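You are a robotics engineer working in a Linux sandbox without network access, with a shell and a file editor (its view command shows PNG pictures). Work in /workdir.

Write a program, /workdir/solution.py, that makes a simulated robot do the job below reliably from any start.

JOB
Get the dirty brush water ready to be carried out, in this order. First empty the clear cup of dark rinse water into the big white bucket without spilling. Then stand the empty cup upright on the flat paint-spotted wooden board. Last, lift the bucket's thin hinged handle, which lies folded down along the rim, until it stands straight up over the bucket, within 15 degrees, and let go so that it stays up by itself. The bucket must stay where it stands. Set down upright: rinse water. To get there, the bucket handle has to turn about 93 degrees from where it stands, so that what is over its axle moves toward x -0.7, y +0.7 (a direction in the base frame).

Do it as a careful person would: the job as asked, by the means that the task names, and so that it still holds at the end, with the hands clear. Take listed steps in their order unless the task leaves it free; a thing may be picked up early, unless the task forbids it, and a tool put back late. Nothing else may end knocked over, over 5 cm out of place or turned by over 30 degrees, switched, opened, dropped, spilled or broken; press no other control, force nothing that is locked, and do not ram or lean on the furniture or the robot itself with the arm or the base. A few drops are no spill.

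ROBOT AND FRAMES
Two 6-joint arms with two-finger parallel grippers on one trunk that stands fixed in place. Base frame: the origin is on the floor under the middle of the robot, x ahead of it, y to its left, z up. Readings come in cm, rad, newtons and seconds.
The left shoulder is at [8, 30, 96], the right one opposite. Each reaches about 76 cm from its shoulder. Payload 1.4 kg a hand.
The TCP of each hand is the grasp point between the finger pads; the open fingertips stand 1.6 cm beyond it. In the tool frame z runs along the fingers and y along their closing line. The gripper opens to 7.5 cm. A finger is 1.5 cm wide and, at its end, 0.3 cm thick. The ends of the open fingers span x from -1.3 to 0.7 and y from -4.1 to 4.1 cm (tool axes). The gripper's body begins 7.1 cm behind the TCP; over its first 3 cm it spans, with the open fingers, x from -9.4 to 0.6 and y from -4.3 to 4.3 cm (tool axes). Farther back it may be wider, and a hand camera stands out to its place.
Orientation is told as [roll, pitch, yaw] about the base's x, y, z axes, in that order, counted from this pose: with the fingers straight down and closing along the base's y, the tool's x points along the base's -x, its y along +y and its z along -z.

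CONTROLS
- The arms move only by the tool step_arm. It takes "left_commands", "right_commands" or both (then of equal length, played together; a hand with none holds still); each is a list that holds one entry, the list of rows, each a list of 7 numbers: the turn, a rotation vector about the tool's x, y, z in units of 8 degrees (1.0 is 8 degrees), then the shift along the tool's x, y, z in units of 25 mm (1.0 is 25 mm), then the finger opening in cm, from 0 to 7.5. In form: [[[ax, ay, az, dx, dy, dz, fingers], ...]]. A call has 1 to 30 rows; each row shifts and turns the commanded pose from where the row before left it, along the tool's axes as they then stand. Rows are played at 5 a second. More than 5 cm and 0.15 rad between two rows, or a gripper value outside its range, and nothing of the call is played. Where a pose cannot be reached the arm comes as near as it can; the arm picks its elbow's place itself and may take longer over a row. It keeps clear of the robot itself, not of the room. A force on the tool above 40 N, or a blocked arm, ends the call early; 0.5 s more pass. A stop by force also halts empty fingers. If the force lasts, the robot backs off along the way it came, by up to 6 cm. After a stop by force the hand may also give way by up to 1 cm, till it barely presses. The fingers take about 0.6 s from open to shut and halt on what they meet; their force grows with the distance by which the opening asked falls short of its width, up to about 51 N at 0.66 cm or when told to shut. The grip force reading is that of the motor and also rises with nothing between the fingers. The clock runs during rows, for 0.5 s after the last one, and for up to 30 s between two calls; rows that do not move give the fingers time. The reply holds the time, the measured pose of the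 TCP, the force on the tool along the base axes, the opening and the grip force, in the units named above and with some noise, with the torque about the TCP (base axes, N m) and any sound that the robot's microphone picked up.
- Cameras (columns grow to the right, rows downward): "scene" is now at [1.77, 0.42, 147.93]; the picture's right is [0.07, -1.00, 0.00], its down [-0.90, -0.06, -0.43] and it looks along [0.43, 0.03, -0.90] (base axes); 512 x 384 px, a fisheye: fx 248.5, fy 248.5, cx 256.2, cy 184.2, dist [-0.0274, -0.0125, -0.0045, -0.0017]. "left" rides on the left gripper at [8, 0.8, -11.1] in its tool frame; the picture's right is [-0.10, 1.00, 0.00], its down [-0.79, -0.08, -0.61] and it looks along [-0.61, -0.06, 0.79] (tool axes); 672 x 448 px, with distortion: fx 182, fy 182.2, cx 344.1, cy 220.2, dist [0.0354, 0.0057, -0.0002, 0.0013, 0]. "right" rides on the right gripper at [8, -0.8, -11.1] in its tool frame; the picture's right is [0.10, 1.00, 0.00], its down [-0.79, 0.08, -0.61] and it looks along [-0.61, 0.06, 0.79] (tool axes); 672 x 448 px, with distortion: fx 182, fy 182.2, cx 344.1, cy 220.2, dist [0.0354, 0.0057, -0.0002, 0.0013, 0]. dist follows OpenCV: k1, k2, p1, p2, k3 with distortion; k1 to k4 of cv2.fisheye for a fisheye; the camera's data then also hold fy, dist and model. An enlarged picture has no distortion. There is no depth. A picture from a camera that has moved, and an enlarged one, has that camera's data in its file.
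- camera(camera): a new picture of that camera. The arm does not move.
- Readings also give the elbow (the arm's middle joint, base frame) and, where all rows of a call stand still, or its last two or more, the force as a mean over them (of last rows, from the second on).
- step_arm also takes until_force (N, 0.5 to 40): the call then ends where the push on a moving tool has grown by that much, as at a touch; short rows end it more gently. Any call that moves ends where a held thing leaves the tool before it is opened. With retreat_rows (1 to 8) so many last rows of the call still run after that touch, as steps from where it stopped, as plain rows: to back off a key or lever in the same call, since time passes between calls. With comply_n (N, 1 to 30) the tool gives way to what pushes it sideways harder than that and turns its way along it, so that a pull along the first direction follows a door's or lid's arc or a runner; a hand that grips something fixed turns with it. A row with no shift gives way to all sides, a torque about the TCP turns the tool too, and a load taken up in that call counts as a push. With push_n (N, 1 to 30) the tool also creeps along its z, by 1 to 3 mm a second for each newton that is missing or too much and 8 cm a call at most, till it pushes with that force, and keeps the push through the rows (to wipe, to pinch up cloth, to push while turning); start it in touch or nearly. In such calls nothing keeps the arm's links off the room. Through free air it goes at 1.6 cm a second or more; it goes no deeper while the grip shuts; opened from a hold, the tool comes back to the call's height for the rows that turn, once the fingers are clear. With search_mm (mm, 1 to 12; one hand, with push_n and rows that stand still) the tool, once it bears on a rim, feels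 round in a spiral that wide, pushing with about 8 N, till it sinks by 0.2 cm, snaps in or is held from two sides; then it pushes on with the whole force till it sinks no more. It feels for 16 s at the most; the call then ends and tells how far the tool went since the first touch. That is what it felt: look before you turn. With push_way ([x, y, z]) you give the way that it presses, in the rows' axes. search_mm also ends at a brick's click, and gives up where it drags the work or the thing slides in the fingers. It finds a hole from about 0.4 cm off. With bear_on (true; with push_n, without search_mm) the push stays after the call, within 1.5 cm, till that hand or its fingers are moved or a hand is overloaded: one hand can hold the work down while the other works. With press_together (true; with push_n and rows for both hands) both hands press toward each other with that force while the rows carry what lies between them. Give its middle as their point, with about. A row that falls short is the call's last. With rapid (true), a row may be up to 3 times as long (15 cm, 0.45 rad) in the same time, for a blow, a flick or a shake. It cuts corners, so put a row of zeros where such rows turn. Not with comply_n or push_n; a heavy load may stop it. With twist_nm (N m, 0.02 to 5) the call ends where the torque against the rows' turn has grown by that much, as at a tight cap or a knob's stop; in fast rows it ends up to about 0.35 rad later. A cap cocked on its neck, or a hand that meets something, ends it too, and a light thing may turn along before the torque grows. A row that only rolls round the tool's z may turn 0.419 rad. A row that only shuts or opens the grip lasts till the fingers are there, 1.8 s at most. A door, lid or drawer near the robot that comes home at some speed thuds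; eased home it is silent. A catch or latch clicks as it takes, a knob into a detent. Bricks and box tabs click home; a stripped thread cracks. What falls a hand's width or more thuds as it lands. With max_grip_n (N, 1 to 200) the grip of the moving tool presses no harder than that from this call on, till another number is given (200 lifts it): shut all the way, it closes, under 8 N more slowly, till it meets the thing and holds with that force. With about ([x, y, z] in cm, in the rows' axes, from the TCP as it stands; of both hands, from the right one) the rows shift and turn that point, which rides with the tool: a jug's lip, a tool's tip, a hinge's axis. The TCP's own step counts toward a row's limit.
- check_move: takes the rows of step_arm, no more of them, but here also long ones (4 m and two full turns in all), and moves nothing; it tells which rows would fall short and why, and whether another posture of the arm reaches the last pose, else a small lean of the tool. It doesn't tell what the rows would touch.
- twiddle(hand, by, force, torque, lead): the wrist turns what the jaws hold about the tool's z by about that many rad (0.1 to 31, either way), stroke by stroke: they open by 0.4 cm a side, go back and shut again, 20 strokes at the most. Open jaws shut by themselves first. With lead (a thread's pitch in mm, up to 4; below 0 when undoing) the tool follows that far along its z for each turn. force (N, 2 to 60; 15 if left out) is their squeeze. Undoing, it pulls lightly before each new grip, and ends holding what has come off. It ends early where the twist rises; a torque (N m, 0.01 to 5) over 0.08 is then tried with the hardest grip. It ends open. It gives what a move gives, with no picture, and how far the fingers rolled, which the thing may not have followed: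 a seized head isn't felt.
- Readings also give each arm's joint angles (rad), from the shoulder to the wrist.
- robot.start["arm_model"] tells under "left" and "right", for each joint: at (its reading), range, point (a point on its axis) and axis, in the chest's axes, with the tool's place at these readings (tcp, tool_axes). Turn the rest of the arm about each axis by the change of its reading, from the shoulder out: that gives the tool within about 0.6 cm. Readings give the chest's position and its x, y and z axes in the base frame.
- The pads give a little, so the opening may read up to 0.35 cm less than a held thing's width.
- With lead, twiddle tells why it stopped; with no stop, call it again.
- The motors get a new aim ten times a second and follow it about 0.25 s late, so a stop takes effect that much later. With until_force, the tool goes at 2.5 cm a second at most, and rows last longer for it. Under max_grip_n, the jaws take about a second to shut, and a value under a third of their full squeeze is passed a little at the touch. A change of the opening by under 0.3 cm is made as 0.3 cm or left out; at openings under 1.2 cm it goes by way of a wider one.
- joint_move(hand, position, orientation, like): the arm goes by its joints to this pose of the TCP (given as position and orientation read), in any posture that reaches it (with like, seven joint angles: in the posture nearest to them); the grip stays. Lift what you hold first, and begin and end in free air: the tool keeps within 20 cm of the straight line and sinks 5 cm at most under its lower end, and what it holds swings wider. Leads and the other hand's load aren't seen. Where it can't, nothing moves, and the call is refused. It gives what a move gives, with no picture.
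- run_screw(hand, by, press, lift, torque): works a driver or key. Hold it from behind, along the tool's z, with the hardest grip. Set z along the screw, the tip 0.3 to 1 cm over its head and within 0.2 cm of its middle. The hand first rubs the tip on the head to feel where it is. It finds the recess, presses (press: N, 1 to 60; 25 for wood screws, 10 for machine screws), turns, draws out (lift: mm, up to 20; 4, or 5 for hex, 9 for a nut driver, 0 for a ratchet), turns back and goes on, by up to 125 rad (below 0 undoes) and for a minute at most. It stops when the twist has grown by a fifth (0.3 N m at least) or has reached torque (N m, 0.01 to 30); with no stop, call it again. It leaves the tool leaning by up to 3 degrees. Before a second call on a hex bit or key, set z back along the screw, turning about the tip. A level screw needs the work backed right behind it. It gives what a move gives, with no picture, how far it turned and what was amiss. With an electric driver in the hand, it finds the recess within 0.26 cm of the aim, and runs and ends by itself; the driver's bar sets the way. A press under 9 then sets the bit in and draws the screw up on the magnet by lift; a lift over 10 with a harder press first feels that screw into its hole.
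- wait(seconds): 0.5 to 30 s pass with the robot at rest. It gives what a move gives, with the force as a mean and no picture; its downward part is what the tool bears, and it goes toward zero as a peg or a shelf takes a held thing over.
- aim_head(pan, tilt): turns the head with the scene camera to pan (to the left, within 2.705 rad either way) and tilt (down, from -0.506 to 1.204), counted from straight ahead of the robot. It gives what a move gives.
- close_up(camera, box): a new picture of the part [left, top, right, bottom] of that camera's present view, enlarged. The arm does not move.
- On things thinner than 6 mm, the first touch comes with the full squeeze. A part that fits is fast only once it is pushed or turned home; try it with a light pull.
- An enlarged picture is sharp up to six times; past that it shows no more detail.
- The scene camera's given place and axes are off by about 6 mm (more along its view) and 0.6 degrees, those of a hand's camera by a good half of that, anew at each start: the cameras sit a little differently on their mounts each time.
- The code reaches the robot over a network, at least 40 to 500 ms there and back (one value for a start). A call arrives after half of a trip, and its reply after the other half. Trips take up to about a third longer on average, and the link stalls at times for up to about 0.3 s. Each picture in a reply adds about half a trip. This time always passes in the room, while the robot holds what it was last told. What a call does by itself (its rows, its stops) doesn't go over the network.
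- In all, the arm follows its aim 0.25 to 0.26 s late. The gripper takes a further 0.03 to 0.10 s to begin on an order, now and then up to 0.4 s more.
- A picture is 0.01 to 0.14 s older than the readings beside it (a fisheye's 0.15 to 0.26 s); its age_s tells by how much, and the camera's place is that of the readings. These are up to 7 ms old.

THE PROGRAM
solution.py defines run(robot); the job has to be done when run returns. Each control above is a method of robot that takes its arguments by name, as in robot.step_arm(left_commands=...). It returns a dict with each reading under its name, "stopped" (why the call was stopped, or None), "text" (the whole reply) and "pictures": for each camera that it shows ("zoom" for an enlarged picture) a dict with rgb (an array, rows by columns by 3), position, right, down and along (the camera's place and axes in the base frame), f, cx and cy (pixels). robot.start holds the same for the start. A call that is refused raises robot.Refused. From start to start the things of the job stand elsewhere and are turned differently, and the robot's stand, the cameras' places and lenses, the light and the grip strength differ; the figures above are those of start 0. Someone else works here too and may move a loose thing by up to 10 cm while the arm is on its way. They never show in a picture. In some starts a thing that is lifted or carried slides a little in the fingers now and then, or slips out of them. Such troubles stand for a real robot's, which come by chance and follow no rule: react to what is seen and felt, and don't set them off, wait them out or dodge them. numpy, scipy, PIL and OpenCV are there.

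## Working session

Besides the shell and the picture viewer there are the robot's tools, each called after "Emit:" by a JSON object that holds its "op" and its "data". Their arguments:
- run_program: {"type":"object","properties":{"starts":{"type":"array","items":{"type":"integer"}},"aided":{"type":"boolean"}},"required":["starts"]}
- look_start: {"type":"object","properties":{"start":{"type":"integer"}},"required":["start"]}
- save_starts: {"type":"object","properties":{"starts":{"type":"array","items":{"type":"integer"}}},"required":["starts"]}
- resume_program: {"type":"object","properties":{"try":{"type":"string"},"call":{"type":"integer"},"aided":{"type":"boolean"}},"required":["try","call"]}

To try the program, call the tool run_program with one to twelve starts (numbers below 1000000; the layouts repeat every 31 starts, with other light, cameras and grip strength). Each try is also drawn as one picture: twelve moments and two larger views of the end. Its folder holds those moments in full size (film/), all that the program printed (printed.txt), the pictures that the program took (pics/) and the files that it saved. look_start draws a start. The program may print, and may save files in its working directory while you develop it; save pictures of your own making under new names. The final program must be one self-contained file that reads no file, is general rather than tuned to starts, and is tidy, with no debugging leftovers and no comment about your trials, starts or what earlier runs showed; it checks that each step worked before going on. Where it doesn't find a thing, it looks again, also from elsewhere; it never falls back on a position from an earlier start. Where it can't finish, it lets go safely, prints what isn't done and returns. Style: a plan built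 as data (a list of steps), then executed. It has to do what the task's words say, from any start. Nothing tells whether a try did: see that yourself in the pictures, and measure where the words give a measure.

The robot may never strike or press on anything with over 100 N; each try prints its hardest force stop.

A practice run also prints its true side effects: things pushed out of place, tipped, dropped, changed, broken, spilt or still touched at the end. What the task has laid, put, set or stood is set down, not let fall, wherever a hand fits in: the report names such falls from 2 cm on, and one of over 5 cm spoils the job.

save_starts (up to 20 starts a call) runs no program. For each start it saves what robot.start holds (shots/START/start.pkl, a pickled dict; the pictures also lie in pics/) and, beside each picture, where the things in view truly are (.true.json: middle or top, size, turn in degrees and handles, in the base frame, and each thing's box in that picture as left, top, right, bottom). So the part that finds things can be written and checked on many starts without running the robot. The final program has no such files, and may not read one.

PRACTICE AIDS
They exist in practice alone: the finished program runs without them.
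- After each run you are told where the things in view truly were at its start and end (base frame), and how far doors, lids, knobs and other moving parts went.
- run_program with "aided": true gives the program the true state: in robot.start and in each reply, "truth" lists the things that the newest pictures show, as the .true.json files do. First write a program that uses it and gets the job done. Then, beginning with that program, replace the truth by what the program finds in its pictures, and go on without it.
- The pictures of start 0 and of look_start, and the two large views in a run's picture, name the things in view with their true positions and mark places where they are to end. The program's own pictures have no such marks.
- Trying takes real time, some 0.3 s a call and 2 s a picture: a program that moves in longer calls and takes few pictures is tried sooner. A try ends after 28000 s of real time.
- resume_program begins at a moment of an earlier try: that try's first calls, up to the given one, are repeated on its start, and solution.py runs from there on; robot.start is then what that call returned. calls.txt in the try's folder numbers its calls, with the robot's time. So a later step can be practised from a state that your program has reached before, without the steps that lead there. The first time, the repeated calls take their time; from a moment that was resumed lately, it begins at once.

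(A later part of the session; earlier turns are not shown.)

```bash
cd /workdir && cmp solution.py final_030.py && wc -l src/*.py && cat src/50_job.py
```

```text
   85 src/10_head.py
  155 src/20_pictures.py
  123 src/30_things.py
   42 src/35_table.py
  217 src/40_arm.py
  385 src/50_job.py
   58 src/dev.py
   18 src/exp.py
 1083 total
# ---------------------------------------------------------------- the job

GRIP_BACK, GRIP_HEIGHT = -0.7, 5.0  # the grasp point behind and above the cup's foot
GRIP_FORCE = 9.0  # newtons, gentle on the thin cup
CREEP = 0.7  # the soft arm gives forward by this much when it sets a thing down
CUP_FIT = 0.27  # the least fit at which the head has seen the cup
ASTRIDE = 12.4  # the finger corners' distance from the axle's middle with the wire well between them
UPRIGHT = 11.0  # degrees by which the handle may lean
REST_HEIGHT, POUR_HEIGHT, CARRY_HEIGHT = 102.0, 111.5, 114.5
WAY_TO_CUP = [(13.0, 19.0), (9.0, 12.0), (5.5, 5.8), (GRIP_BACK, GRIP_HEIGHT)]
WAY_WITH_CUP = [(6.0, 15.0), (GRIP_BACK, 9.0), (GRIP_BACK, GRIP_HEIGHT)]
HAND_CORNERS = np.vstack([lattice([0], (-4.1, 4.1), [1.6]), lattice((-9.4, 0.6), (-5.8, 5.8), (-7, -10)),
                          lattice((-13, 11), (-3.6, 3.6), (-13, -17, -21, -25))])


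def beside_cup(foot, heading, back=GRIP_BACK, up=GRIP_HEIGHT):
    """The hand's pose so far behind and above a cup's foot; by default, the pose that grips the cup."""
    return foot + up * Z - back * toward(heading), hand_axes(heading, LEAN)


def at_handle(foot, angle, radius, up=0.0):
    """The pose with the fingers astride the handle's wire, their corners so far from the axle's middle."""
    axes = hand_axes(AXLE_HEADING - 15, 90, 90)
    place = radius * toward(AXLE_HEADING - 135) + up * Z - axes @ FINGER_CORNER
    return foot + (AXLE_HEIGHT - TABLE) * Z + swing(angle) @ place, swing(angle) @ axes


def despite_slip(action, *arguments, **options):
    """Acts with the wire loose between the fingers, and goes on where it comes away from them."""
    try:
        action(*arguments, **options)
    except Slipped:
        action(*arguments, **options)


class Job:
    """The robot, what it knows of the things, and the actions that the plan is made of."""

    def __init__(self, robot):
        self.link = Link(robot)
        self.head = Head(self.link)
        self.arms = {side: Arm(self.link, side) for side in ("right", "left")}
        self.bucket = self.board = self.relay = self.cup = self.hand_error = None
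        self.finger_radius = BUCKET_RIM + 0.25

    def attempt(self, name, side, actions):
        """Does the actions with that hand and tells whether all went well. After a trouble an empty hand withdraws."""
        arm = self.arms[side]
        try:
            for action in actions:
                dbg('==', action.__name__, side)
                action(self, arm)
            return True
        except (Failed, self.link.robot.Refused) as trouble:
            print(f"{name}: {trouble}")
            dbg('FAILED', trouble)
        if actions != [Job.withdraw] and not self.holds_cup(arm):
            self.attempt("withdraw", side, [Job.withdraw])
        return False

    # ---- looking with the head

    def search(self, what, find, least_fit):
        """What find sees; if it isn't sure, the head turns and looks again."""
        for aim in (None, (0.3, 0.95), (-0.3, 0.95), (0.0, 0.85)):
            if aim:
                self.head.aim(*aim)
            found, fit = find()
            if fit > least_fit:
                return found
        raise Failed(f"{what} is not to be seen")

    def find_bucket(self):
        def find():
            middle = np.array([57, 0, TABLE])
            foot = see_bucket(self.head.look(middle + 12 * Z, 42), middle, (22, 22, 0))[0]
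            return see_bucket(self.head.look(foot + 14 * Z, 22), foot, (3, 3, 0))
        return self.search("the bucket", find, 0.3)

    def table_view(self):
        return self.head.look(self.bucket + [-5, 10, 0], 40)

    def find_board(self):
        return self.search("the board", lambda: see_board(self.table_view(), self.bucket), 0.3)

    def find_cup(self):
        def find():
            found = []
            for side in (-32, 0, 32):
                middle = self.bucket + [-1, side, 0]
                foot = see_cup(self.head.look(middle + 7 * Z, 27), middle, (19, 19, 0))[0]
                foot[2] = BOARD_TOP if size(foot - self.board) < 6 else TABLE
                found.append(see_cup(self.head.look(foot + 5 * Z, 12), foot, (2, 2, 0)))
            return max(found, key=lambda item: item[1])
        return self.search("the cup", find, CUP_FIT)

    def watch_cup(self):
        seen, fit = see_cup(self.head.look(self.cup + 5 * Z, 16), self.cup, (11, 11, 0))
        if fit > CUP_FIT and size(seen - self.cup) > 0.8:
            raise Failed("the cup has moved")

    # ---- moving about

    def gap(self, place, axes):
        """How far a hand in this pose keeps from the bucket, with its spout and ears."""
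        corners = place + HAND_CORNERS @ axes.T
        bulge = np.interp(corners[:, 2], [TABLE, BUCKET_TOP - 7, BUCKET_TOP - 1], [BUCKET_FOOT, 12.7, 15.5])
        return np.min(size((corners - self.bucket)[:, :2]) - bulge)

    def heading_for(self, arm, foot, way):
        """The best heading for the arm's way to a cup's place, and how awkward it is (infinite: none will do)."""
        choices = []
        for bend in range(-64, 65, 8):
            heading = heading_of(foot - arm.points[0]) + bend
            poses = [beside_cup(foot, heading, *stage) for stage in way]
            gap = min(self.gap(*pose) for pose in poses)
            if gap > 0.3:
                choices.append((abs(bend) / 40 + max(0, 3 - gap), heading, poses))
        for cost, heading, poses in sorted(choices, key=lambda choice: choice[0]):
            if all(arm.reaches(*pose) for pose in poses):
                return heading, cost
        return None, np.inf

    def go_round(self, arm, goal, goal_axes):
        """Takes the hand to the pose; over a long way it swings with the arm drawn in, clear of the table's things."""
        place = arm.pose()[0]
        first, last, height = arm.bearing(place), arm.bearing(goal), max(place[2], REST_HEIGHT)
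        bearings = np.linspace(first, last, 2 + int(abs(last - first) / 20))
        arm.move([*(arm.drawn_in(bearing, height) for bearing in bearings), (goal, goal_axes)], 18)

    def rest(self, arm):
        return arm.drawn_in(35 * arm.outward, REST_HEIGHT)

    def clear_view(self, arm):
        """Lifts the hand from where it starts and takes it aside."""
        place, axes = arm.pose()
        arm.move([(at_height(place - 2 * X, max(place[2], TABLE + 21)), axes), self.rest(arm)], 20)

    def withdraw(self, arm):
        """Opens the hand, draws it back as far as the trunk allows, lifts it and takes it aside."""
        if size(arm.pose()[0] - self.rest(arm)[0]) < 5:
            return
        if arm.opening < 4:
            arm.grip(7.5)
        with suppress(OutOfReach):
            arm.shift(3 * Z - min(8, room_behind(*arm.as_read())) * toward(heading_of(arm.pose()[1] @ Z)), 5)
        with suppress(OutOfReach):
            arm.shift(max(0, TABLE + 17 - arm.pose()[0][2]) * Z, 9)
        self.go_round(arm, *self.rest(arm))

    def survey(self, _):
        self.head.level()
        self.bucket = self.find_bucket()
        self.board = self.find_board()
        self.relay = self.choose_relay()

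    def choose_relay(self):
        """A place on bare mat that both hands reach, as near to the board as may be."""
        places, room = see_free_mat(self.table_view(), self.bucket)
        offset = places - self.bucket
        good = (room > 4) & (np.abs(size(offset) - 21.5) < 2.5) & (offset[:, 0] < -8)
        costs = np.maximum(0, 5.2 - room[good]) * 1.5 + size(places[good] - self.board) / 10
        best, least = None, np.inf
        for cost, place in sorted(zip(costs, places[good]), key=lambda pair: pair[0]):
            for side, way in (("right", WAY_WITH_CUP), ("left", WAY_TO_CUP)):
                if cost < least:
                    cost += self.heading_for(self.arms[side], place, way)[1]
            if cost < least:
                best, least = place, cost
        if best is None:
            raise Failed("there is no free place that both hands reach")
        dbg('relay', best - self.bucket, least)
        return best

    # ---- the cup

    def holds_cup(self, arm):
        return arm.opening == 0 and 2 * CUP_FOOT < arm.read("opening") < 7.4

    def sight_cup(self, arm, foot, reach, heading, fingers=None):
        """The cup's foot as the hand's camera sees it, once the head has seen that the cup hasn't moved."""
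        view = arm.look(foot + 6 * Z, 9 if fingers else 11, fingers)
        self.watch_cup()
        seen, fit = see_cup(view, foot, reach, turn_about(Z, heading))
        if fit < 0.16:
            raise Failed(f"the {arm.side} hand's camera doesn't show the cup")
        return seen

    def take_cup(self, arm):
        """Grips the cup from the side, making sure on the way that it is still there, and lifts it a little."""
        if self.holds_cup(arm):
            return
        self.cup = cup = self.find_cup()
        heading = self.heading_for(arm, cup, WAY_TO_CUP)[0]
        if heading is None:
            raise Failed(f"the {arm.side} hand can't get at the cup")
        across = toward(heading + 90)
        self.go_round(arm, *beside_cup(cup, heading, *WAY_TO_CUP[0]))
        arm.level(self.head.room)
        arm.look(arm.pose()[0], 7, fingers=(1.3, 1.3, 1.3))
        arm.agree(self.sight_cup(arm, cup, (3, 3, 2.5), heading) + CUP_HEIGHT * Z, cup + CUP_HEIGHT * Z)
        foot = self.sight_cup(arm, cup, (2, 2, 1.5), heading)
        for stage in WAY_TO_CUP[1:-1]:
            arm.settle(*beside_cup(foot, heading, *stage), across)
            aside = (self.sight_cup(arm, foot, (0.5, 1.5, 0.5), heading, fingers=(0.3, 0.3, 0)) - foot) @ across
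            if abs(aside) > 1:
                raise Failed("the hand isn't in line with the cup")
            foot = foot + aside * across
        self.hand_error = at_height(foot - cup, 0) @ turn_about(Z, heading)
        arm.settle(*beside_cup(foot, heading), across)
        arm.grip(0, max_grip_n=GRIP_FORCE)
        if self.holds_cup(arm):
            arm.shift(3.5 * Z - toward(heading), 4)
        if not self.holds_cup(arm):
            raise Failed("the cup isn't in the hand")

    def over_bucket(self, arm, angle):
        """The hand's pose with the cup's lip over the bucket, tipped sideways by this angle and a little forward."""
        heading, distance = arm.bearing(self.bucket), size((self.bucket - arm.points[0])[:2])
        ahead, way = toward(heading), toward(heading - 90)
        short = np.interp(angle, (15, 55), (8, np.clip(distance - 58, 1, 6)))
        lip = self.bucket - short * ahead + np.interp(angle, (0, 45), (CUP_RIM, -1)) * way
        tip = turn_about(ahead, angle)
        place = lip - tip @ ((CUP_HEIGHT - GRIP_HEIGHT) * Z + CUP_RIM * way)
        height = np.interp(angle, (0, 55, 80, 110), (CARRY_HEIGHT, POUR_HEIGHT, POUR_HEIGHT, POUR_HEIGHT + 2))
        return at_height(place, height), tip @ hand_axes(heading - 25, LEAN)

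    def carry_to_bucket(self, arm):
        """Raises the cup beside the bucket and carries it over the rim."""
        place, axes = arm.pose()
        if place[2] < CARRY_HEIGHT - 4:
            self.bucket = self.find_bucket()
            beside, over = self.bucket + 27 * toward(-117), self.over_bucket(arm, 0)
            arm.move([(at_height(beside, place[2] + 1), axes), (at_height(beside, CARRY_HEIGHT), over[1]), over], 12)
        held(arm)

    def pour(self, arm):
        """Makes sure of the bucket's place, tips the cup over it, lets it drip and looks whether it is empty."""
        self.bucket = self.find_bucket()
        arm.move([self.over_bucket(arm, angle) for angle in range(0, 111, 10)], 8, 18)
        self.link("wait", seconds=2)
        arm.move([self.over_bucket(arm, angle) for angle in range(96, -1, -24)], 12, 40)
        held(arm)
        grip = arm.pose()[0]
        if see_water(arm.look(grip - Z, 9), grip) > 0.25:
            raise Failed("water is left in the cup")

    def hover(self, arm, foot):
        """Brings the held cup to a little above this place."""
        heading = self.heading_for(arm, foot, WAY_WITH_CUP)[0]
        if heading is None:
            raise Failed(f"the {arm.side} hand can't get to the cup's place")
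        place, foot = arm.pose()[0], foot + turn_about(Z, heading) @ self.hand_error
        if place[2] > TABLE + 12 or size(np.linspace(place, foot, 20)[:, :2] - self.bucket[:2]).min() < 17:
            self.go_round(arm, *beside_cup(foot, heading, *WAY_WITH_CUP[0]))
        arm.settle(*beside_cup(foot, heading, *WAY_WITH_CUP[1]), Z, 0.4, 10)
        held(arm)

    def lower_cup(self, arm):
        """Lowers the cup in small steps till, twice running, the hand sinks no further; then eases off."""
        heights = [arm.pose()[0][2]]
        while len(heights) < 4 or heights[-3] - heights[-1] > 0.3:
            if heights[-1] < TABLE + GRIP_HEIGHT - 2.5:
                raise Failed("the cup met nothing to stand on")
            arm.shift(-0.65 * Z, 3.5)
            heights.append(arm.pose()[0][2])
        arm.shift(0.7 * Z, 3.5)
        held(arm)

    def put_back(self, arm):
        if self.holds_cup(arm):
            self.hover(arm, self.cup)
            self.lower_cup(arm)

    def pass_cup(self, arm):
        """Stands the cup where the left hand gets at it, unless it stands there already."""
        if self.holds_cup(arm) or self.heading_for(self.arms["left"], self.find_cup(), WAY_TO_CUP)[0] is None:
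            self.take_cup(arm)
            self.hover(arm, self.relay)
            self.lower_cup(arm)

    def carry_to_board(self, arm):
        """Holds the cup over the board. If the board isn't seen under it, the arm makes way for a new look."""
        creep = CREEP * toward(arm.bearing(self.board))
        self.hover(arm, self.board - creep)
        seen, fit = see_board(self.table_view(), self.bucket)
        if fit < 0.25 or size(seen - self.board) > 1.5:
            self.go_round(arm, *self.rest(arm))
            self.board = self.find_board()
            self.hover(arm, self.board - creep)

    def check_cup(self, _):
        self.board = self.find_board()
        if size(self.find_cup() - self.board) > 3:
            raise Failed("the cup isn't well on the board")

    # ---- the handle

    def handle_angle(self):
        return see_handle(self.head.look(self.bucket + 29 * Z, 20), self.bucket)

    def lift_off_rim(self, arm, side):
        """Slips the lower finger's corner under the wire and closes the hand, which lifts the wire past the rim."""
        def pose(angle, radius, up=2.1):
            return at_handle(foot, 90 - side * (90 - angle), radius, side * up)

        def look(trim, reach_out, reach_up):
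            view = arm.look(foot + 24 * Z + 14 * out, 8, fingers=(trim, trim, 0))
            return see_rim(view, foot, side, reach_out, reach_up)

        foot, out = self.bucket, toward(AXLE_HEADING - 135 * side)
        place, axes = pose(0, BUCKET_RIM + 2)
        arm.opening = 7.5
        self.go_round(arm, place - 9 * axes[:, 2] - 3 * Z, axes)
        arm.move([(place, axes)])
        foot, fit = look(0.4, 2.0, 1.2)
        for _ in range(4):
            if fit < 0.17:
                raise Failed("the rim isn't where it was")
            arm.settle(*pose(0, self.finger_radius), out, within=0.08)
            foot, fit = look(0.3, 0.6, 0.6)
            miss = (arm.pose()[0] - pose(0, self.finger_radius)[0]) @ out
            dbg('radius', self.finger_radius + miss, fit)
            if abs(miss) < 0.1:
                break
        despite_slip(arm.grip, 1.0, max_grip_n=GRIP_FORCE)
        f2 = see_rim(arm.look(foot + 24 * Z + 14 * out, 8), foot, side, 0.3, 0.3)[0]; dbg('shut', self.finger_radius + (arm.pose()[0] - pose(0, self.finger_radius)[0] + foot - f2) @ out, arm.read('opening'), T('bucket handle'), T('bucket'))
        if arm.read("opening") > 1.5:
            self.finger_radius += 0.15
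            raise Failed("the finger caught under the rim")
        for stage in ((10, self.finger_radius), (18, 13.6, 1.4), (35, ASTRIDE, 0)):
            despite_slip(arm.move, [pose(*stage)], 3, 20)
        return foot

    def raise_handle(self, arm):
        """Leads the handle upright and lets go once it is seen to stand there."""
        self.bucket = self.find_bucket()
        angle = self.handle_angle()
        side = 1 if angle < 90 else -1
        if abs(angle - 90) < UPRIGHT:
            return
        foot, aim = self.lift_off_rim(arm, side), 90 - 6 * side
        for angle in np.linspace(90 - 55 * side, aim, 5)[1:]:
            despite_slip(arm.move, [at_handle(foot, angle, ASTRIDE)], 5, 20)
        for _ in range(8):
            miss = 90 - self.handle_angle()
            if abs(miss) > 35:
                self.finger_radius -= 0.12
                raise Failed("the handle isn't between the fingers")
            if arm.opening > 1 and abs(miss) < 5:
                return
            if arm.opening > 1 or abs(miss) < 2:
                despite_slip(arm.grip, 1.0 if arm.opening > 1 else 4.0)
                self.link("wait", seconds=1)
            else:
                aim += 0.8 * miss
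                despite_slip(arm.settle, *at_handle(foot, aim, ASTRIDE), toward(AXLE_HEADING + 90), 0.15, 3)
        raise Failed("the handle doesn't stay up")

    def check_handle(self, _):
        angle = self.handle_angle()
        if abs(angle - 90) >= UPRIGHT:
            raise Failed(f"the handle stands at {angle:.0f} degrees")


PLAN = [
    ("move the right hand out of the view", "right", [Job.clear_view]),
    ("move the left hand out of the view", "left", [Job.clear_view]),
    ("find the bucket and the board", "right", [Job.survey]),
    ("empty the cup into the bucket", "right", [Job.take_cup, Job.carry_to_bucket, Job.pour]),
    ("pass the cup to the left hand", "right", [Job.pass_cup, Job.withdraw]),
    ("stand the cup on the board", "left",
     [Job.take_cup, Job.carry_to_board, Job.lower_cup, Job.withdraw, Job.check_cup]),
    ("raise the bucket's handle", "right", [Job.raise_handle, Job.withdraw, Job.check_handle]),
]
ATTEMPTS = 4


def run(robot):
    job = Job(robot)
    for number, (name, side, actions) in enumerate(PLAN):
        if not any(job.attempt(name, side, actions) for _ in range(ATTEMPTS)):
            job.attempt("let go", side, [Job.put_back, Job.withdraw])
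            print("Not done:", "; ".join(step[0] for step in PLAN[number:]))
            return
```

```bash
cd /workdir && cat src/40_arm.py && cat f.sh b.sh s.sh d.sh
```

```text
# ---------------------------------------------------------------- the robot

class Link:
    """Calls the robot and keeps its newest readings."""

    def __init__(self, robot):
        self.robot, self.readings = robot, dict(robot.start)

    def __call__(self, control, **arguments):
        reply = getattr(self.robot, control)(**arguments)
        self.readings.update(reply)
        return reply

    def view(self, camera, box=None):
        if box is None:
            return View(self("camera", camera=camera)["pictures"][camera])
        return View(self("close_up", camera=camera, box=box)["pictures"]["zoom"])


class Head:
    """The scene camera, aimed at the table and levelled on the room's straight edges."""

    def __init__(self, link):
        self.link, self.whole, self.correction, self.room = link, None, np.eye(3), np.eye(3)

    def level(self):
        """Finds the room's axes and the camera's small turn on its mount."""
        self.aim(0.0, 0.85)
        error = square_up(straight_edges(self.whole), np.eye(3), (2, 2, 44))[0]
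        self.room = turn(-error[2] * Z) if abs(error[2]) > np.radians(2.5) else np.eye(3)
        self.correction = self.room @ turn(error)

    def aim(self, pan, tilt):
        self.link("aim_head", pan=pan, tilt=tilt)
        self.link("wait", seconds=0.5)
        self.whole = self.link.view("scene")

    def look(self, point, radius):
        view = self.link.view("scene", self.whole.box(point, radius))
        view.axes = self.correction @ view.axes
        return view


def room_behind(place, axes):
    """How far a hand in this pose may draw back till its wrist comes close to the trunk's plate."""
    wrist = place - WRIST * axes[:, 2]
    return wrist[0] - PLATE_FRONT if wrist[2] < PLATE_TOP else np.inf


class Arm:
    """One arm, moved by its true pose: the readings corrected by the joints' offsets."""

    JOINTS = [0, 1, 3, 4, 5, 6]

    def __init__(self, link, side):
        self.link, self.side = link, side
        self.outward = 1 if side == "left" else -1
        model, chest = link.readings["arm_model"][side], np.array(link.readings["chest position"])
        axes = np.array(link.readings["chest axes"])
        self.zero, self.range = np.array(model["at"])[self.JOINTS], np.array(model["range"])[self.JOINTS]
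        self.points = np.array(model["point"])[self.JOINTS] @ axes + chest
        self.hinges = unit(np.array(model["axis"])[self.JOINTS] @ axes)
        self.tool = np.array(model["tcp"]) @ axes + chest, turn(turn_of((np.array(model["tool_axes"]) @ axes).T))
        self.forget()
        self.mount, self.lens = np.zeros(3), None
        self.opening = 7.5

    def read(self, name):
        return np.array(self.link.readings[f"{self.side}_{name}"], float)

    def joints(self):
        return self.read("joint angles")[self.JOINTS] + self.offsets

    def chain(self, joints):
        """The tool's place and axes, and each joint's point and axis."""
        axes, shift, points, hinges = np.eye(3), np.zeros(3), [], []
        for point, hinge, bend in zip(self.points, self.hinges, turn(self.hinges * (joints - self.zero)[:, None])):
            points.append(axes @ point + shift)
            hinges.append(axes @ hinge)
            shift, axes = shift + axes @ (point - bend @ point), axes @ bend
        return axes @ self.tool[0] + shift, axes @ self.tool[1], np.array(points), np.array(hinges)

    def solve(self, place, axes, joints):
        """The joint angles nearest to this pose, and whether they reach it."""
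        for _ in range(40):
            now, now_axes, points, hinges = self.chain(joints)
            miss = np.r_[place - now, 20 * turn_of(axes @ now_axes.T)]
            if size(miss) < 0.01:
                break
            rate = np.hstack([np.cross(hinges, now - points), 20 * hinges])
            change = np.linalg.solve(rate @ rate.T + 0.5 * np.eye(6), rate @ miss)
            joints = np.clip(joints + change / max(1, np.abs(change).max() / 0.3), *(self.range.T + self.offsets))
            joints[2] = max(joints[2], 0.3)
        return joints, size(miss) < 0.1

    def bearing(self, place):
        return heading_of(place - self.points[0])

    def drawn_in(self, bearing, height):
        """The pose with the hand close to the shoulder, pointing along the bearing."""
        return at_height(self.points[0] + 27 * toward(bearing), height), hand_axes(bearing, LEAN)

    def reaches(self, place, axes):
        """Whether the pose can be reached with room left in every joint and toward the trunk's plate."""
        elbow_up = np.array([np.radians(self.bearing(place)), 0.4, 2.2, -0.6, np.pi / 2, 0])
        joints, reached = self.solve(place, axes, elbow_up)
        return (reached and np.abs(joints[:, None] - self.range).min() > 0.1 and joints[2] > 0.5
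                and joints[0] * self.outward > -1.3 and room_behind(place, axes) > 0)

    def as_read(self):
        return self.read("position"), Rotation.from_euler("xyz", self.read("orientation")).as_matrix() @ FINGERS_DOWN

    def carried(self, pose, joints, to_joints):
        """Where a pose that rides on the tool gets to when the joints change."""
        (a, a_axes), (b, b_axes) = self.chain(joints)[:2], self.chain(to_joints)[:2]
        return b + b_axes @ a_axes.T @ (pose[0] - a), b_axes @ a_axes.T @ pose[1]

    def pose(self):
        return self.carried(self.as_read(), self.joints() - self.offsets, self.joints())

    def play(self, rows, **options):
        for first in range(0, len(rows), 30):
            part = [[float(v) for v in row] for row in rows[first:first + 30]]
            reply = self.link("step_arm", **{f"{self.side}_commands": [part]}, **options)
            if "left the tool" in str(reply["stopped"]):
                raise Slipped(f"the {self.side} hand lost its hold")
            if reply["stopped"]:
                raise Failed(f"the {self.side} arm stopped: {reply['stopped']}")
            if "out of reach" in reply["text"]:
                raise OutOfReach(f"the {self.side} arm doesn't reach that far")

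    def move(self, poses, speed=15.0, spin=35.0):
        """Goes through the poses in straight lines, at so many cm and degrees a second."""
        rows, joints, (place, axes), last = [], self.joints(), self.pose(), self.as_read()
        for goal, goal_axes in poses:
            bend = turn_of(axes.T @ goal_axes)
            count = max(1, int(np.ceil(5 * max(size(goal - place) / speed, np.degrees(size(bend)) / spin))))
            for share in np.arange(1, count + 1) / count:
                step = place + share * (goal - place), axes @ turn(share * bend)
                joints = self.solve(*step, joints)[0]
                step = self.carried(step, joints, joints - self.offsets)
                rows.append([*np.degrees(turn_of(last[1].T @ step[1])) / 8, *(step[0] - last[0]) @ last[1] / 2.5,
                             self.opening])
                last = step
            place, axes = goal, goal_axes
        self.play(rows)

    def shift(self, by, speed):
        place, axes = self.pose()
        self.move([(place + by, axes)], speed)

    def settle(self, place, axes, way, within=0.12, speed=7.0):
        """Goes to the pose and takes up what the soft joints leave, most exactly along the way given."""
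        self.move([(place, axes)], speed)
        for _ in range(5):
            miss = place - self.pose()[0]
            if abs(miss @ way) < within and size(miss) < 0.4:
                break
            self.shift(0.8 * miss, speed)

    def grip(self, opening, **options):
        self.opening = opening
        with suppress(OutOfReach):
            self.play([[0, 0, 0, 0, 0, 0, opening]] * 2, **options)

    def in_tool(self, box=None):
        """A new picture, with its camera given in tool axes."""
        view, (place, axes) = self.link.view(self.side, box), self.as_read()
        view.place, view.axes = (view.place - place) @ axes + self.mount, axes.T @ view.axes
        return view

    def in_room(self, view):
        place, axes = self.pose()
        view.place, view.axes = place + axes @ view.place, axes @ view.axes
        return view

    def forget(self):
        """Takes the joints' offsets as zero, more firmly at the shoulder and elbow than at the wrist."""
        self.offsets, self.evidence = np.zeros(6), np.zeros(6)
        self.firmness = np.diag([300.0, 300, 300, 15, 15, 15])

    def learn(self, rates, error, firmness):
        """Updates the joints' offsets from an error that changes with each joint at these rates."""
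        self.firmness = self.firmness + rates @ firmness @ rates.T
        self.evidence = self.evidence + rates @ firmness @ (error + self.offsets @ rates)
        self.offsets = np.linalg.solve(self.firmness, self.evidence)

    def level(self, room):
        """Learns afresh from the straight edges in the hand camera's picture, leaving out the hand's own."""
        self.forget()
        view = self.in_tool()
        a, b, length = straight_edges(view)
        sight = unit(a + b)
        _, y, z = (view.place + sight * (FINGER_CORNER[0] - view.place[0]) / np.minimum(sight[:, :1], -1e-3)).T
        keep = (np.abs(y) > 7) | (z > 2) | ((np.abs(y) < 2.6) & (z > -4))
        axes = self.pose()[1]
        edges = a[keep] @ axes.T, b[keep] @ axes.T, length[keep]
        self.learn(self.chain(self.joints())[3], *square_up(edges, room, (10, 10, 10)))

    def agree(self, seen, place):
        """Learns from a thing of known place that the hand camera has seen."""
        points, hinges = self.chain(self.joints())[2:]
        self.learn(np.cross(hinges, seen - points), place - seen, 0.6 * np.eye(3))

    def look(self, point, radius, fingers=None):
        """A close-up round the point. With fingers, the camera's place is trimmed on them by up to that much."""
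        self.lens = self.lens or self.in_tool()
        place, axes = self.pose()
        view = self.in_tool(self.lens.box((point - place) @ axes, radius))
        if fingers:
            outline = Outline(view, edge_field(view), finger_outline(self.read("opening")))
            shift, fit = match([outline], fingers, sight_axes(view, FINGER_CORNER, X))
            if fit > 0.4:
                self.mount, view.place = self.mount - shift, view.place - shift
        return self.in_room(view)


cd /workdir; cat src/[1-9][0-9]_*.py | grep -vE "dbg\(|^ *held\(" > solution.py; python3 -m py_compile solution.py; awk 'length>120{print FILENAME": "FNR": "length}' solution.py
cd /workdir; cat src/[1-9][0-9]_*.py src/dev.py > solution.py; python3 -m py_compile solution.py
# s.sh run: short summary per start
for d in $(ls -d /workdir/runs/$1* | sort -V); do echo "## $(basename $d)"; sed 's/ q \[[^]]*\] */ /; s/  */ /g; s/\[ /[/g' $d/dbg.txt | grep -E "${2:-FAILED|CRASH|TEXT|Error|relay|see_water|see_board|see_handle|radius|shut|top}" | cut -c1-200; done
# d.sh run [pattern]: the log without joint angles
f=$(ls -d /workdir/runs/$1* | tail -1); sed 's/ q \[[^]]*\] */ /; s/  */ /g; s/\[ /[/g' $f/dbg.txt | grep -E "${2:-.}" | cut -c1-220
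```

```bash
cd /workdir && cat src/10_head.py src/dev.py && ls runs | tail -20
```

```text
"""Empty the rinse cup into the bucket, stand it on the board and raise the bucket's handle.

Lengths are in cm and places in the base frame. The head camera finds the things; the hand
cameras, calibrated on the room's straight edges and on the fingers, guide the last centimetres.
"""
from contextlib import suppress

import cv2
import numpy as np
from scipy.spatial.transform import Rotation

TABLE = 76.0
CUP_HEIGHT, CUP_FOOT, CUP_RIM = 10.0, 2.65, 3.83
BUCKET_TOP, BUCKET_FOOT, BUCKET_NECK, BUCKET_RIM = 102.5, 10.25, 13.25, 13.85
BOARD_SIZE, BOARD_TOP = (11.0, 14.0), 76.6
AXLE_HEIGHT, AXLE_HEADING, WIRE_RADIUS, FOLDED = 100.5, 45.0, 14.45, -3.0
BEAD, WIRE, SLEEVE = 0.6, 0.2, 0.9

X, Y, Z = np.eye(3)
FINGERS_DOWN = np.diag([-1.0, 1.0, -1.0])
FINGER_CORNER = np.array([0.65, 0.0, 1.55])
LEAN = 60.0
WRIST, PLATE_FRONT, PLATE_TOP = 18.5, 17.4, 99.5  # the wrist, so far behind the TCP, keeps ahead of or above these


class Failed(Exception):
    """A step of the job could not be done."""


class Slipped(Failed):
    """A move was cut short because something left the fingers."""


class OutOfReach(Failed):
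    """A move ended where the arm could go no further."""


# ---------------------------------------------------------------- geometry

def turn(vector):
    return Rotation.from_rotvec(vector).as_matrix()


def turn_about(axis, degrees):
    return turn(axis * np.radians(degrees))


def turn_of(matrix):
    return Rotation.from_matrix(matrix).as_rotvec()


def size(v):
    return np.linalg.norm(v, axis=-1)


def unit(v):
    return v / size(v)[..., None]


def toward(degrees):
    a = np.radians(degrees)
    return np.stack([np.cos(a), np.sin(a), 0 * a], -1)


def heading_of(v):
    return np.degrees(np.arctan2(v[1], v[0]))


def at_height(point, z):
    return np.array([point[0], point[1], z])


def hand_axes(heading, lean, roll=0.0):
    """Tool axes with the fingers leaning from straight down toward the heading, then rolled."""
    return turn_about(Z, heading) @ turn_about(Y, -lean) @ FINGERS_DOWN @ turn_about(Z, roll)


def arc(middle, radius, first=0.0, last=360.0, count=48):
    return middle + radius * toward(np.linspace(first, last, count + 1))


def lattice(*sides):
    return np.stack(np.meshgrid(*sides, indexing="ij"), -1).reshape(-1, len(sides))




# ---- development hooks
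import pickle as _pk, copy as _cp, time as _tm
np.set_printoptions(precision=2, suppress=True, linewidth=220)
_S = dict(n=0, log=[], truth={}, seen=[], link=None)
_out = open('dbg.txt', 'w'); _txt = open('texts.txt', 'w')
def dbg(*a):
    print(f"[{_S['n']} {_S['link'].readings['clock'] if _S['link'] else 0:.0f}s]", *[round(float(x), 2) if isinstance(x, (float, np.floating)) else x for x in a], file=_out, flush=True)
_call = Link.__call__
def _logged(self, control, **k):
    _S['link'] = self
    r = _call(self, control, **k); _S['n'] += 1
    for t in r.get('truth', []) or []: _S['truth'][t['name']] = t
    if control == 'step_arm':
        h = 'left' if 'left_commands' in k else 'right'
        dbg('   ', h[0], len(k[h + '_commands'][0]), 'p', r[h + '_position'], 'F', r[h + '_ft_force'], 'g', r[h + '_opening'], r[h + '_finger_force'], 'q', np.array(r[h + '_joint angles'])[Arm.JOINTS], r['stopped'] or '')
    print(_S['n'], control, {a: b for a, b in r.items() if a not in ('pictures', 'truth')}, k, file=_txt, flush=True)
    if control in ('step_arm', 'wait'):
        for line in r['text'].split('\n'):
            if not line.startswith(('clock', 'left_', 'right_', 'chest', 'head pan', 'left joints', 'right joints')): dbg('TEXT', line[:300])
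    return r
Link.__call__ = _logged
def _wrap(name):
    f = globals()[name]
    def g(view, *a, **k):
        r = f(view, *a, **k)
        _S['seen'].append((_S['n'], name, dict(view.__dict__), a, k, r, _cp.deepcopy(_S['truth'])))
        if name != 'see_free_mat': dbg(name, *(r if isinstance(r, tuple) else [r]), T(dict(see_cup='rinse water cup', see_board='drying board', see_handle='bucket handle').get(name, 'bucket')))
        return r
    globals()[name] = g
for _n in [n for n in list(globals()) if n.startswith('see_')]: _wrap(_n)
_level = Arm.level
def _lv(self, room):
    _level(self, room); dbg('offsets', self.side, np.degrees(self.offsets))
Arm.level = _lv
_agree = Arm.agree
def _ag(self, a, b):
    _agree(self, a, b); dbg('agree', b - a, np.degrees(self.offsets))
Arm.agree = _ag
_look = Arm.look
def _lk(self, *a, **k):
    m = self.mount; v = _look(self, *a, **k)
    if len(a) > 2 or 'fingers' in k: dbg('mount', self.mount, '' if m is not self.mount else 'UNCHANGED')
    return v
Arm.look = _lk
def T(name):
    t = _S['truth'].get(name, {}); return 'T:' + name.split()[-1] + ' ' + ' '.join(f'{k[0]}={t[k]}' for k in (('now',) if 'now' in t else ('centre', 'tilt', 'yaw')) if k in t)
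_run = run
def run(robot):
    try: _run(robot)
    except Exception as e:
        import traceback; dbg('CRASH', traceback.format_exc()); print('CRASH', repr(e)[:150])
    finally: _pk.dump(_S['seen'], open('seen.pkl', 'wb'))
def TC(): return T('rinse water cup')
def held(arm):
    place, axes = arm.pose(); f = place + axes @ hand_axes(0, LEAN).T @ [GRIP_BACK, 0, -GRIP_HEIGHT]
    v = arm.look(place - Z, 9); v.tool = (place, axes); r = see_cup(v, f, (.6, .3, .6)); dbg('held', r[0] - f, arm.read('opening'), place)
032_start128
032_start129
032_start130
032_start131
032_start133
032_start134
032_start135
032_start137
032_start138
032_start139
032_start140
033_start130
034_start130
035_start1
035_start10
035_start120
035_start130
035_start21
035_start28
035_start8
```

```bash
cd /workdir && cat src/30_things.py src/35_table.py
```

```text
# ---------------------------------------------------------------- the things in a picture

def finger_outline(opening):
    """The fingers' edges in tool axes, as the hand's camera sees them."""
    edges = [([0.65, 0.07, 1.55], [0.65, 0.19, 1.55], 4), ([0.4, 0.01, 1.6], [-0.6, 0.05, 1.6], 7),
             ([-1.3, 0.04, 1.0], [-3.85, 0.19, -2.0], 13), ([0.7, 0.27, 1.2], [0.7, 0.78, -1.5], 15)]
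    return [(np.linspace(*edge) + opening / 2 * Y) * [1, side, 1] for edge in edges for side in (1, -1)]


def flank(view, foot, low, high, side, count):
    """One side of the outline of a cone between two (radius, height) pairs; side 1 is the viewer's right."""
    radius, height = np.linspace(low, high, count + 1).T
    eye = view.place - foot
    taper = (high[0] - low[0]) / (high[1] - low[1])
    spread = np.degrees(np.arccos(np.clip((radius + taper * (eye[2] - height)) / size(eye[:2]), -1, 1)))
    return foot + height[:, None] * Z + radius[:, None] * toward(heading_of(eye) + side * spread)


def near_arc(view, middle, radius, half, count):
    facing = heading_of(view.place - middle)
    return arc(middle, radius, facing - half, facing + half, count)


def see_bucket(view, foot, reach):
    """The bucket's foot near the given one, and the fit."""
    field, height = edge_field(view), BUCKET_TOP - TABLE
    for r in (reach, np.minimum(reach, 2)):
        curves = [arc(foot + (height - 0.4) * Z, BUCKET_RIM), near_arc(view, foot + 0.3 * Z, BUCKET_FOOT, 65, 16)]
        curves += [flank(view, foot, (BUCKET_FOOT, 1), (BUCKET_NECK, height - 1), side, 8) for side in (1, -1)]
        shift, fit = match([Outline(view, field, curves)], r)
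        foot = foot + shift
    return foot, fit


def swing(angle):
    """The turn that raises the handle from level by this angle."""
    return turn_about(toward(AXLE_HEADING), -angle)


def wire(foot, angle, first, last, count, skew=0):
    """A part of the raised handle, given by the headings that it spans when level; the bucket is turned by skew."""
    axes = turn_about(Z, skew) @ swing(angle)
    return foot + (AXLE_HEIGHT - TABLE) * Z + arc(0, WIRE_RADIUS, first, last, count) @ axes.T


def tube(view, curve, radius):
    """The two sides of the outline of a round rod along the curve."""
    across = unit(np.cross(np.gradient(curve, axis=0), curve - view.place))
    return [curve + radius * across, curve - radius * across]


def see_rim(view, foot, side, out, up):
    """The bucket's foot, up to so far out and up from the given one, as seen from beside its rim; and the fit.

    The handle lies folded on the viewer's right (side 1) or left (side -1).
    """
    field = edge_field(view)
    for reach in ((out, 0, up), (0.3, 0, 0.3)):
        eye = view.place - foot
        edge = heading_of(eye) + side * np.degrees(np.arccos(min(1, BUCKET_RIM / size(eye[:2]))))
        on_wire = AXLE_HEADING + side * (edge - AXLE_HEADING)
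        handle = wire(foot, 90 - side * (90 - FOLDED), on_wire - 36, on_wire - 2, 20)
        middle = foot + (BUCKET_TOP - TABLE - BEAD) * Z
        bead = arc(middle, BUCKET_RIM - BEAD, edge - 36 * side, edge - 6 * side, 14)
        round_end = arc(0, 1, -50, 50, 10) @ np.array([toward(edge), Z, Z])
        curves = [*tube(view, handle, WIRE), *tube(view, bead, BEAD), handle[-1] + WIRE * round_end,
                  middle + (BUCKET_RIM - BEAD) * toward(edge) + BEAD * round_end,
                  flank(view, foot, (12.16, 15.2), (12.84, 20.7), side, 30)]
        shift, fit = match([Outline(view, field, curves)], reach, turn_about(Z, edge))
        foot = foot + shift
    return foot, fit


def see_handle(view, foot):
    """The handle's angle over level: where its wire and sleeve are seen to stand, else on which side it lies.

    The bucket is fitted anew, in height too, so that the error in the camera's place drops out.
    """
    foot = see_bucket(view, foot, (2, 2, 3))[0]
    edges, thin = edge_field(view), line_field(view, 1.2) + line_field(view, 1.2, -1)
    middle, shifts = AXLE_HEADING - 90, lattice(*[(-0.15, 0, 0.15)] * 3)

    def fit(angle, skew):
        a, b = wire(foot, angle, middle - 8, middle + 8, 1, skew)
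        sleeve = (a + b) / 2 + np.outer(np.linspace(-3.6, 3.6, 13), unit(b - a))
        ends = [wire(foot, angle, middle + 22 * side, middle + 75 * side, 16, skew) for side in (1, -1)]
        outlines = [Outline(view, edges, tube(view, sleeve, SLEEVE)), Outline(view, thin, ends)]
        return sum(o.support(shifts) for o in outlines).max() / sum(len(o.points) for o in outlines)

    def fits(angles):
        return [max(fit(angle, skew) for skew in range(-6, 7, 3)) for angle in angles]

    angles, far_side = np.arange(60, 121), 180 - FOLDED
    standing = np.convolve(fits(angles), np.ones(3) / 3, "same")
    dbg('handle fit', standing.max())
    if standing.max() > 0.31:
        return angles[standing.argmax()]
    dbg('sleeve', max(fits(far_side + np.arange(-5, 2))))
    return far_side if max(fits(far_side + np.arange(-5, 2))) > 0.42 else FOLDED


def see_cup(view, foot, reach, axes=np.eye(3)):
    """The upright cup's foot near the given one, found by its light rings and its sides, and the fit."""
    edges = edge_field(view)
    lines = line_field(view, np.clip(0.09 * view.focal[0] / size(foot - view.place), 1.0, 2.0))
    for r in (reach, np.minimum(reach, 0.3)):
        rings = [arc(foot + (CUP_HEIGHT - 0.1) * Z, CUP_RIM), near_arc(view, foot + 8.7 * Z, 3.62, 60, 8),
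                 near_arc(view, foot + 0.05 * Z, CUP_FOOT, 80, 12)]
        sides = [flank(view, foot, (2.79, 1.4), (3.58, 8.5), side, 12) for side in (1, -1)]
        sides += [near_arc(view, foot + z * Z, radius, 70, 10) for radius, z in ((CUP_FOOT, 0), (2.74, 1.3))]
        shift, fit = match([Outline(view, lines, rings), Outline(view, edges, sides)], r, axes)
        foot = foot + shift
    return foot, fit


def see_water(view, grip):
    """The share of the held cup's lower half that is dark."""
    across = sight_axes(view, grip)[:, 0]
    points = grip + lattice(np.linspace(-1.5, 1.5, 12), np.linspace(-5, -1, 16)) @ [across, Z]
    grey = view.rgb.mean(-1).astype(np.float32)
    return np.mean(sample(grey, view.pixels(points)) < 0.45 * np.median(grey))


class TableMap:
    """The table round the bucket as if seen from straight above: where it shows bare mat, and where wood."""

    STEP = 0.25

    def __init__(self, view, bucket, height):
        xs, ys = np.arange(-26, 26, self.STEP), np.arange(-50, 50, self.STEP)
        self.places = (lattice(xs, ys, [0]) + at_height(bucket, height)).reshape(len(xs), len(ys), 3)
        image = np.log(cv2.GaussianBlur(view.rgb.astype(np.float32), (0, 0), 1.5) + 5)
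        colour, distance = sample(image, view.pixels(self.places)), size(self.places - bucket)
        seen = colour.min(-1) > 1
        colour -= np.median(colour[seen & (distance > 20) & (xs > -12)[:, None]], 0)
        light, warmth = colour.mean(-1), colour[..., 0] - colour[..., 2]
        white = np.median(warmth[distance < 8])
        self.wood = seen & (light > 0.4) & (warmth > white + 0.1)
        self.blue = seen & (light < 0.4) & (warmth < 0.4 * white)
        self.bare = seen & (light < 0.5) & (np.abs(warmth) < 0.22)


def see_board(view, bucket):
    """The middle of the board's top, found as a wooden oblong on the blue mat, and the share of it that shows."""
    table = TableMap(view, bucket, BOARD_TOP)
    wood, side = table.wood.astype(np.float32), np.arange(-11, 11.01, table.STEP)
    best = -np.inf
    for heading in range(0, 180, 5):
        beyond = np.max(np.abs(lattice(side, side) @ turn_about(Z, heading)[:2, :2]) - np.array(BOARD_SIZE) / 2, -1)
        inside, around = (part.reshape(len(side), -1) / part.sum() for part in (beyond < 0, np.abs(beyond - 1) < 1))
        score = cv2.filter2D(wood - table.blue, -1, inside - around)
        if score.max() > best:
            best, cell = score.max(), np.unravel_index(score.argmax(), score.shape)
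            found = table.places[cell], cv2.filter2D(wood, -1, inside - around)[cell]
    return found


def see_free_mat(view, bucket):
    """Places on the table, each with the distance up to which the mat round it is bare."""
    table = TableMap(view, bucket, TABLE)
    bare = cv2.morphologyEx(table.bare.astype(np.uint8), cv2.MORPH_CLOSE, np.ones((3, 3)))
    room = cv2.distanceTransform(bare, cv2.DIST_L2, 5) * table.STEP
    return table.places[::4, ::4].reshape(-1, 3), room[::4, ::4].ravel()
```

```bash
cd /workdir && cmp solution.py final_030.py && cp -r src src_030 && grep -n "GRIP_FORCE\|GRIP_BACK" src/*.py && cat src/exp.py && sh d.sh 034_start130 | head -80
```

```text
src/50_job.py:3:GRIP_BACK, GRIP_HEIGHT = -0.7, 5.0  # the grasp point behind and above the cup's foot
src/50_job.py:4:GRIP_FORCE = 9.0  # newtons, gentle on the thin cup
src/50_job.py:10:WAY_TO_CUP = [(13.0, 19.0), (9.0, 12.0), (5.5, 5.8), (GRIP_BACK, GRIP_HEIGHT)]
src/50_job.py:11:WAY_WITH_CUP = [(6.0, 15.0), (GRIP_BACK, 9.0), (GRIP_BACK, GRIP_HEIGHT)]
src/50_job.py:16:def beside_cup(foot, heading, back=GRIP_BACK, up=GRIP_HEIGHT):
src/50_job.py:211:        arm.grip(0, max_grip_n=GRIP_FORCE)
src/50_job.py:326:        despite_slip(arm.grip, 1.0, max_grip_n=GRIP_FORCE)
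src/dev.py:57:    place, axes = arm.pose(); f = place + axes @ hand_axes(0, LEAN).T @ [GRIP_BACK, 0, -GRIP_HEIGHT]
def rel(arm,tag=''):
    place,axes=arm.pose(); arm.look(place-Z,9); t=_S['truth']['rinse water cup']; h=heading_of(axes[:,2])
    dbg('REL',tag,(np.array(t['centre'])-place)@turn_about(Z,h),'tilt',t['tilt'],'z',t['centre'][2],'g',arm.read('opening'),arm.read('finger_force'))
def shuffle(job,arm,n=8):
    rel(arm,'first')
    if arm.pose()[0][2]>105: job.go_round(arm,*arm.drawn_in(-10,104))
    for i in range(n):
        k=[(34,0,92),(34,20,100),(34,-15,106),(34,5,90)][i%4]
        arm.move([(at_height(arm.points[0]+k[0]*toward(k[1]-10),k[2]),hand_axes(k[1]-10,LEAN))],15); rel(arm)
def shuffle2(job,arm): shuffle(job,arm,16)
_grip=Arm.grip
def grip(self,opening,**k):
    if opening==0:
        rel(self,'before'); p,a=self.pose(); h=heading_of(a[:,2]); self.settle(p+1.8*toward(h),a,toward(h+90),0.15,3); rel(self,'deep')
    _grip(self,opening,**k)
    if opening==0: rel(self,'shut')
Arm.grip=grip
PLAN=PLAN[:3]+[("x","right",[Job.take_cup,shuffle,Job.pour,shuffle2])]; ATTEMPTS=1
[3 50s] POUR 0 T:cup c=[51.3, -5.5, 114.1] t=3 y=70.0 [51.65 -6.11 113.98]
[4 55s] r 13 p [52.8, 0.69, 110.67] F [-7.4, -2.9, -6.0] g 6.47 9.4 
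[6 55s] POUR 40 T:cup c=[52.8, 0.9, 111.9] t=39 y=62.0 [52.91 0.52 112.27]
[7 58s] r 4 p [54.18, 2.35, 110.78] F [3.0, 1.9, 1.6] g 6.47 9.5 
[9 58s] POUR 50 T:cup c=[54.1, 2.4, 111.8] t=51 y=58.0 [54.23 2.17 112.41]
[10 61s] r 3 p [54.92, 2.66, 109.32] F [-8.0, -3.0, -6.6] g 6.47 9.3 
[12 61s] POUR 60 T:cup c=[54.9, 2.7, 110.2] t=60 y=53.0 [54.96 2.49 110.94]
[13 64s] r 3 p [55.14, 2.46, 109.34] F [5.3, 1.8, 1.2] g 6.33 8.2 
[15 64s] POUR 70 T:cup c=[55.5, 2.5, 109.7] t=69 y=46.0 [55.1 2.29 110.94]
[16 66s] r 3 p [55.3, 1.91, 110.34] F [7.6, 2.4, 1.5] g 6.33 7.3 
[18 66s] POUR 80 T:cup c=[55.6, 1.9, 110.6] t=79 y=37.0 [55.15 1.73 111.92]
[19 70s] r 9 p [56.53, -0.04, 112.98] F [5.9, 3.0, 1.6] g 6.33 8.2 
[21 70s] POUR 110 T:cup c=[56.2, 0.2, 112.9] t=110 y=7.0 [55.98 -0.22 114.51]
```

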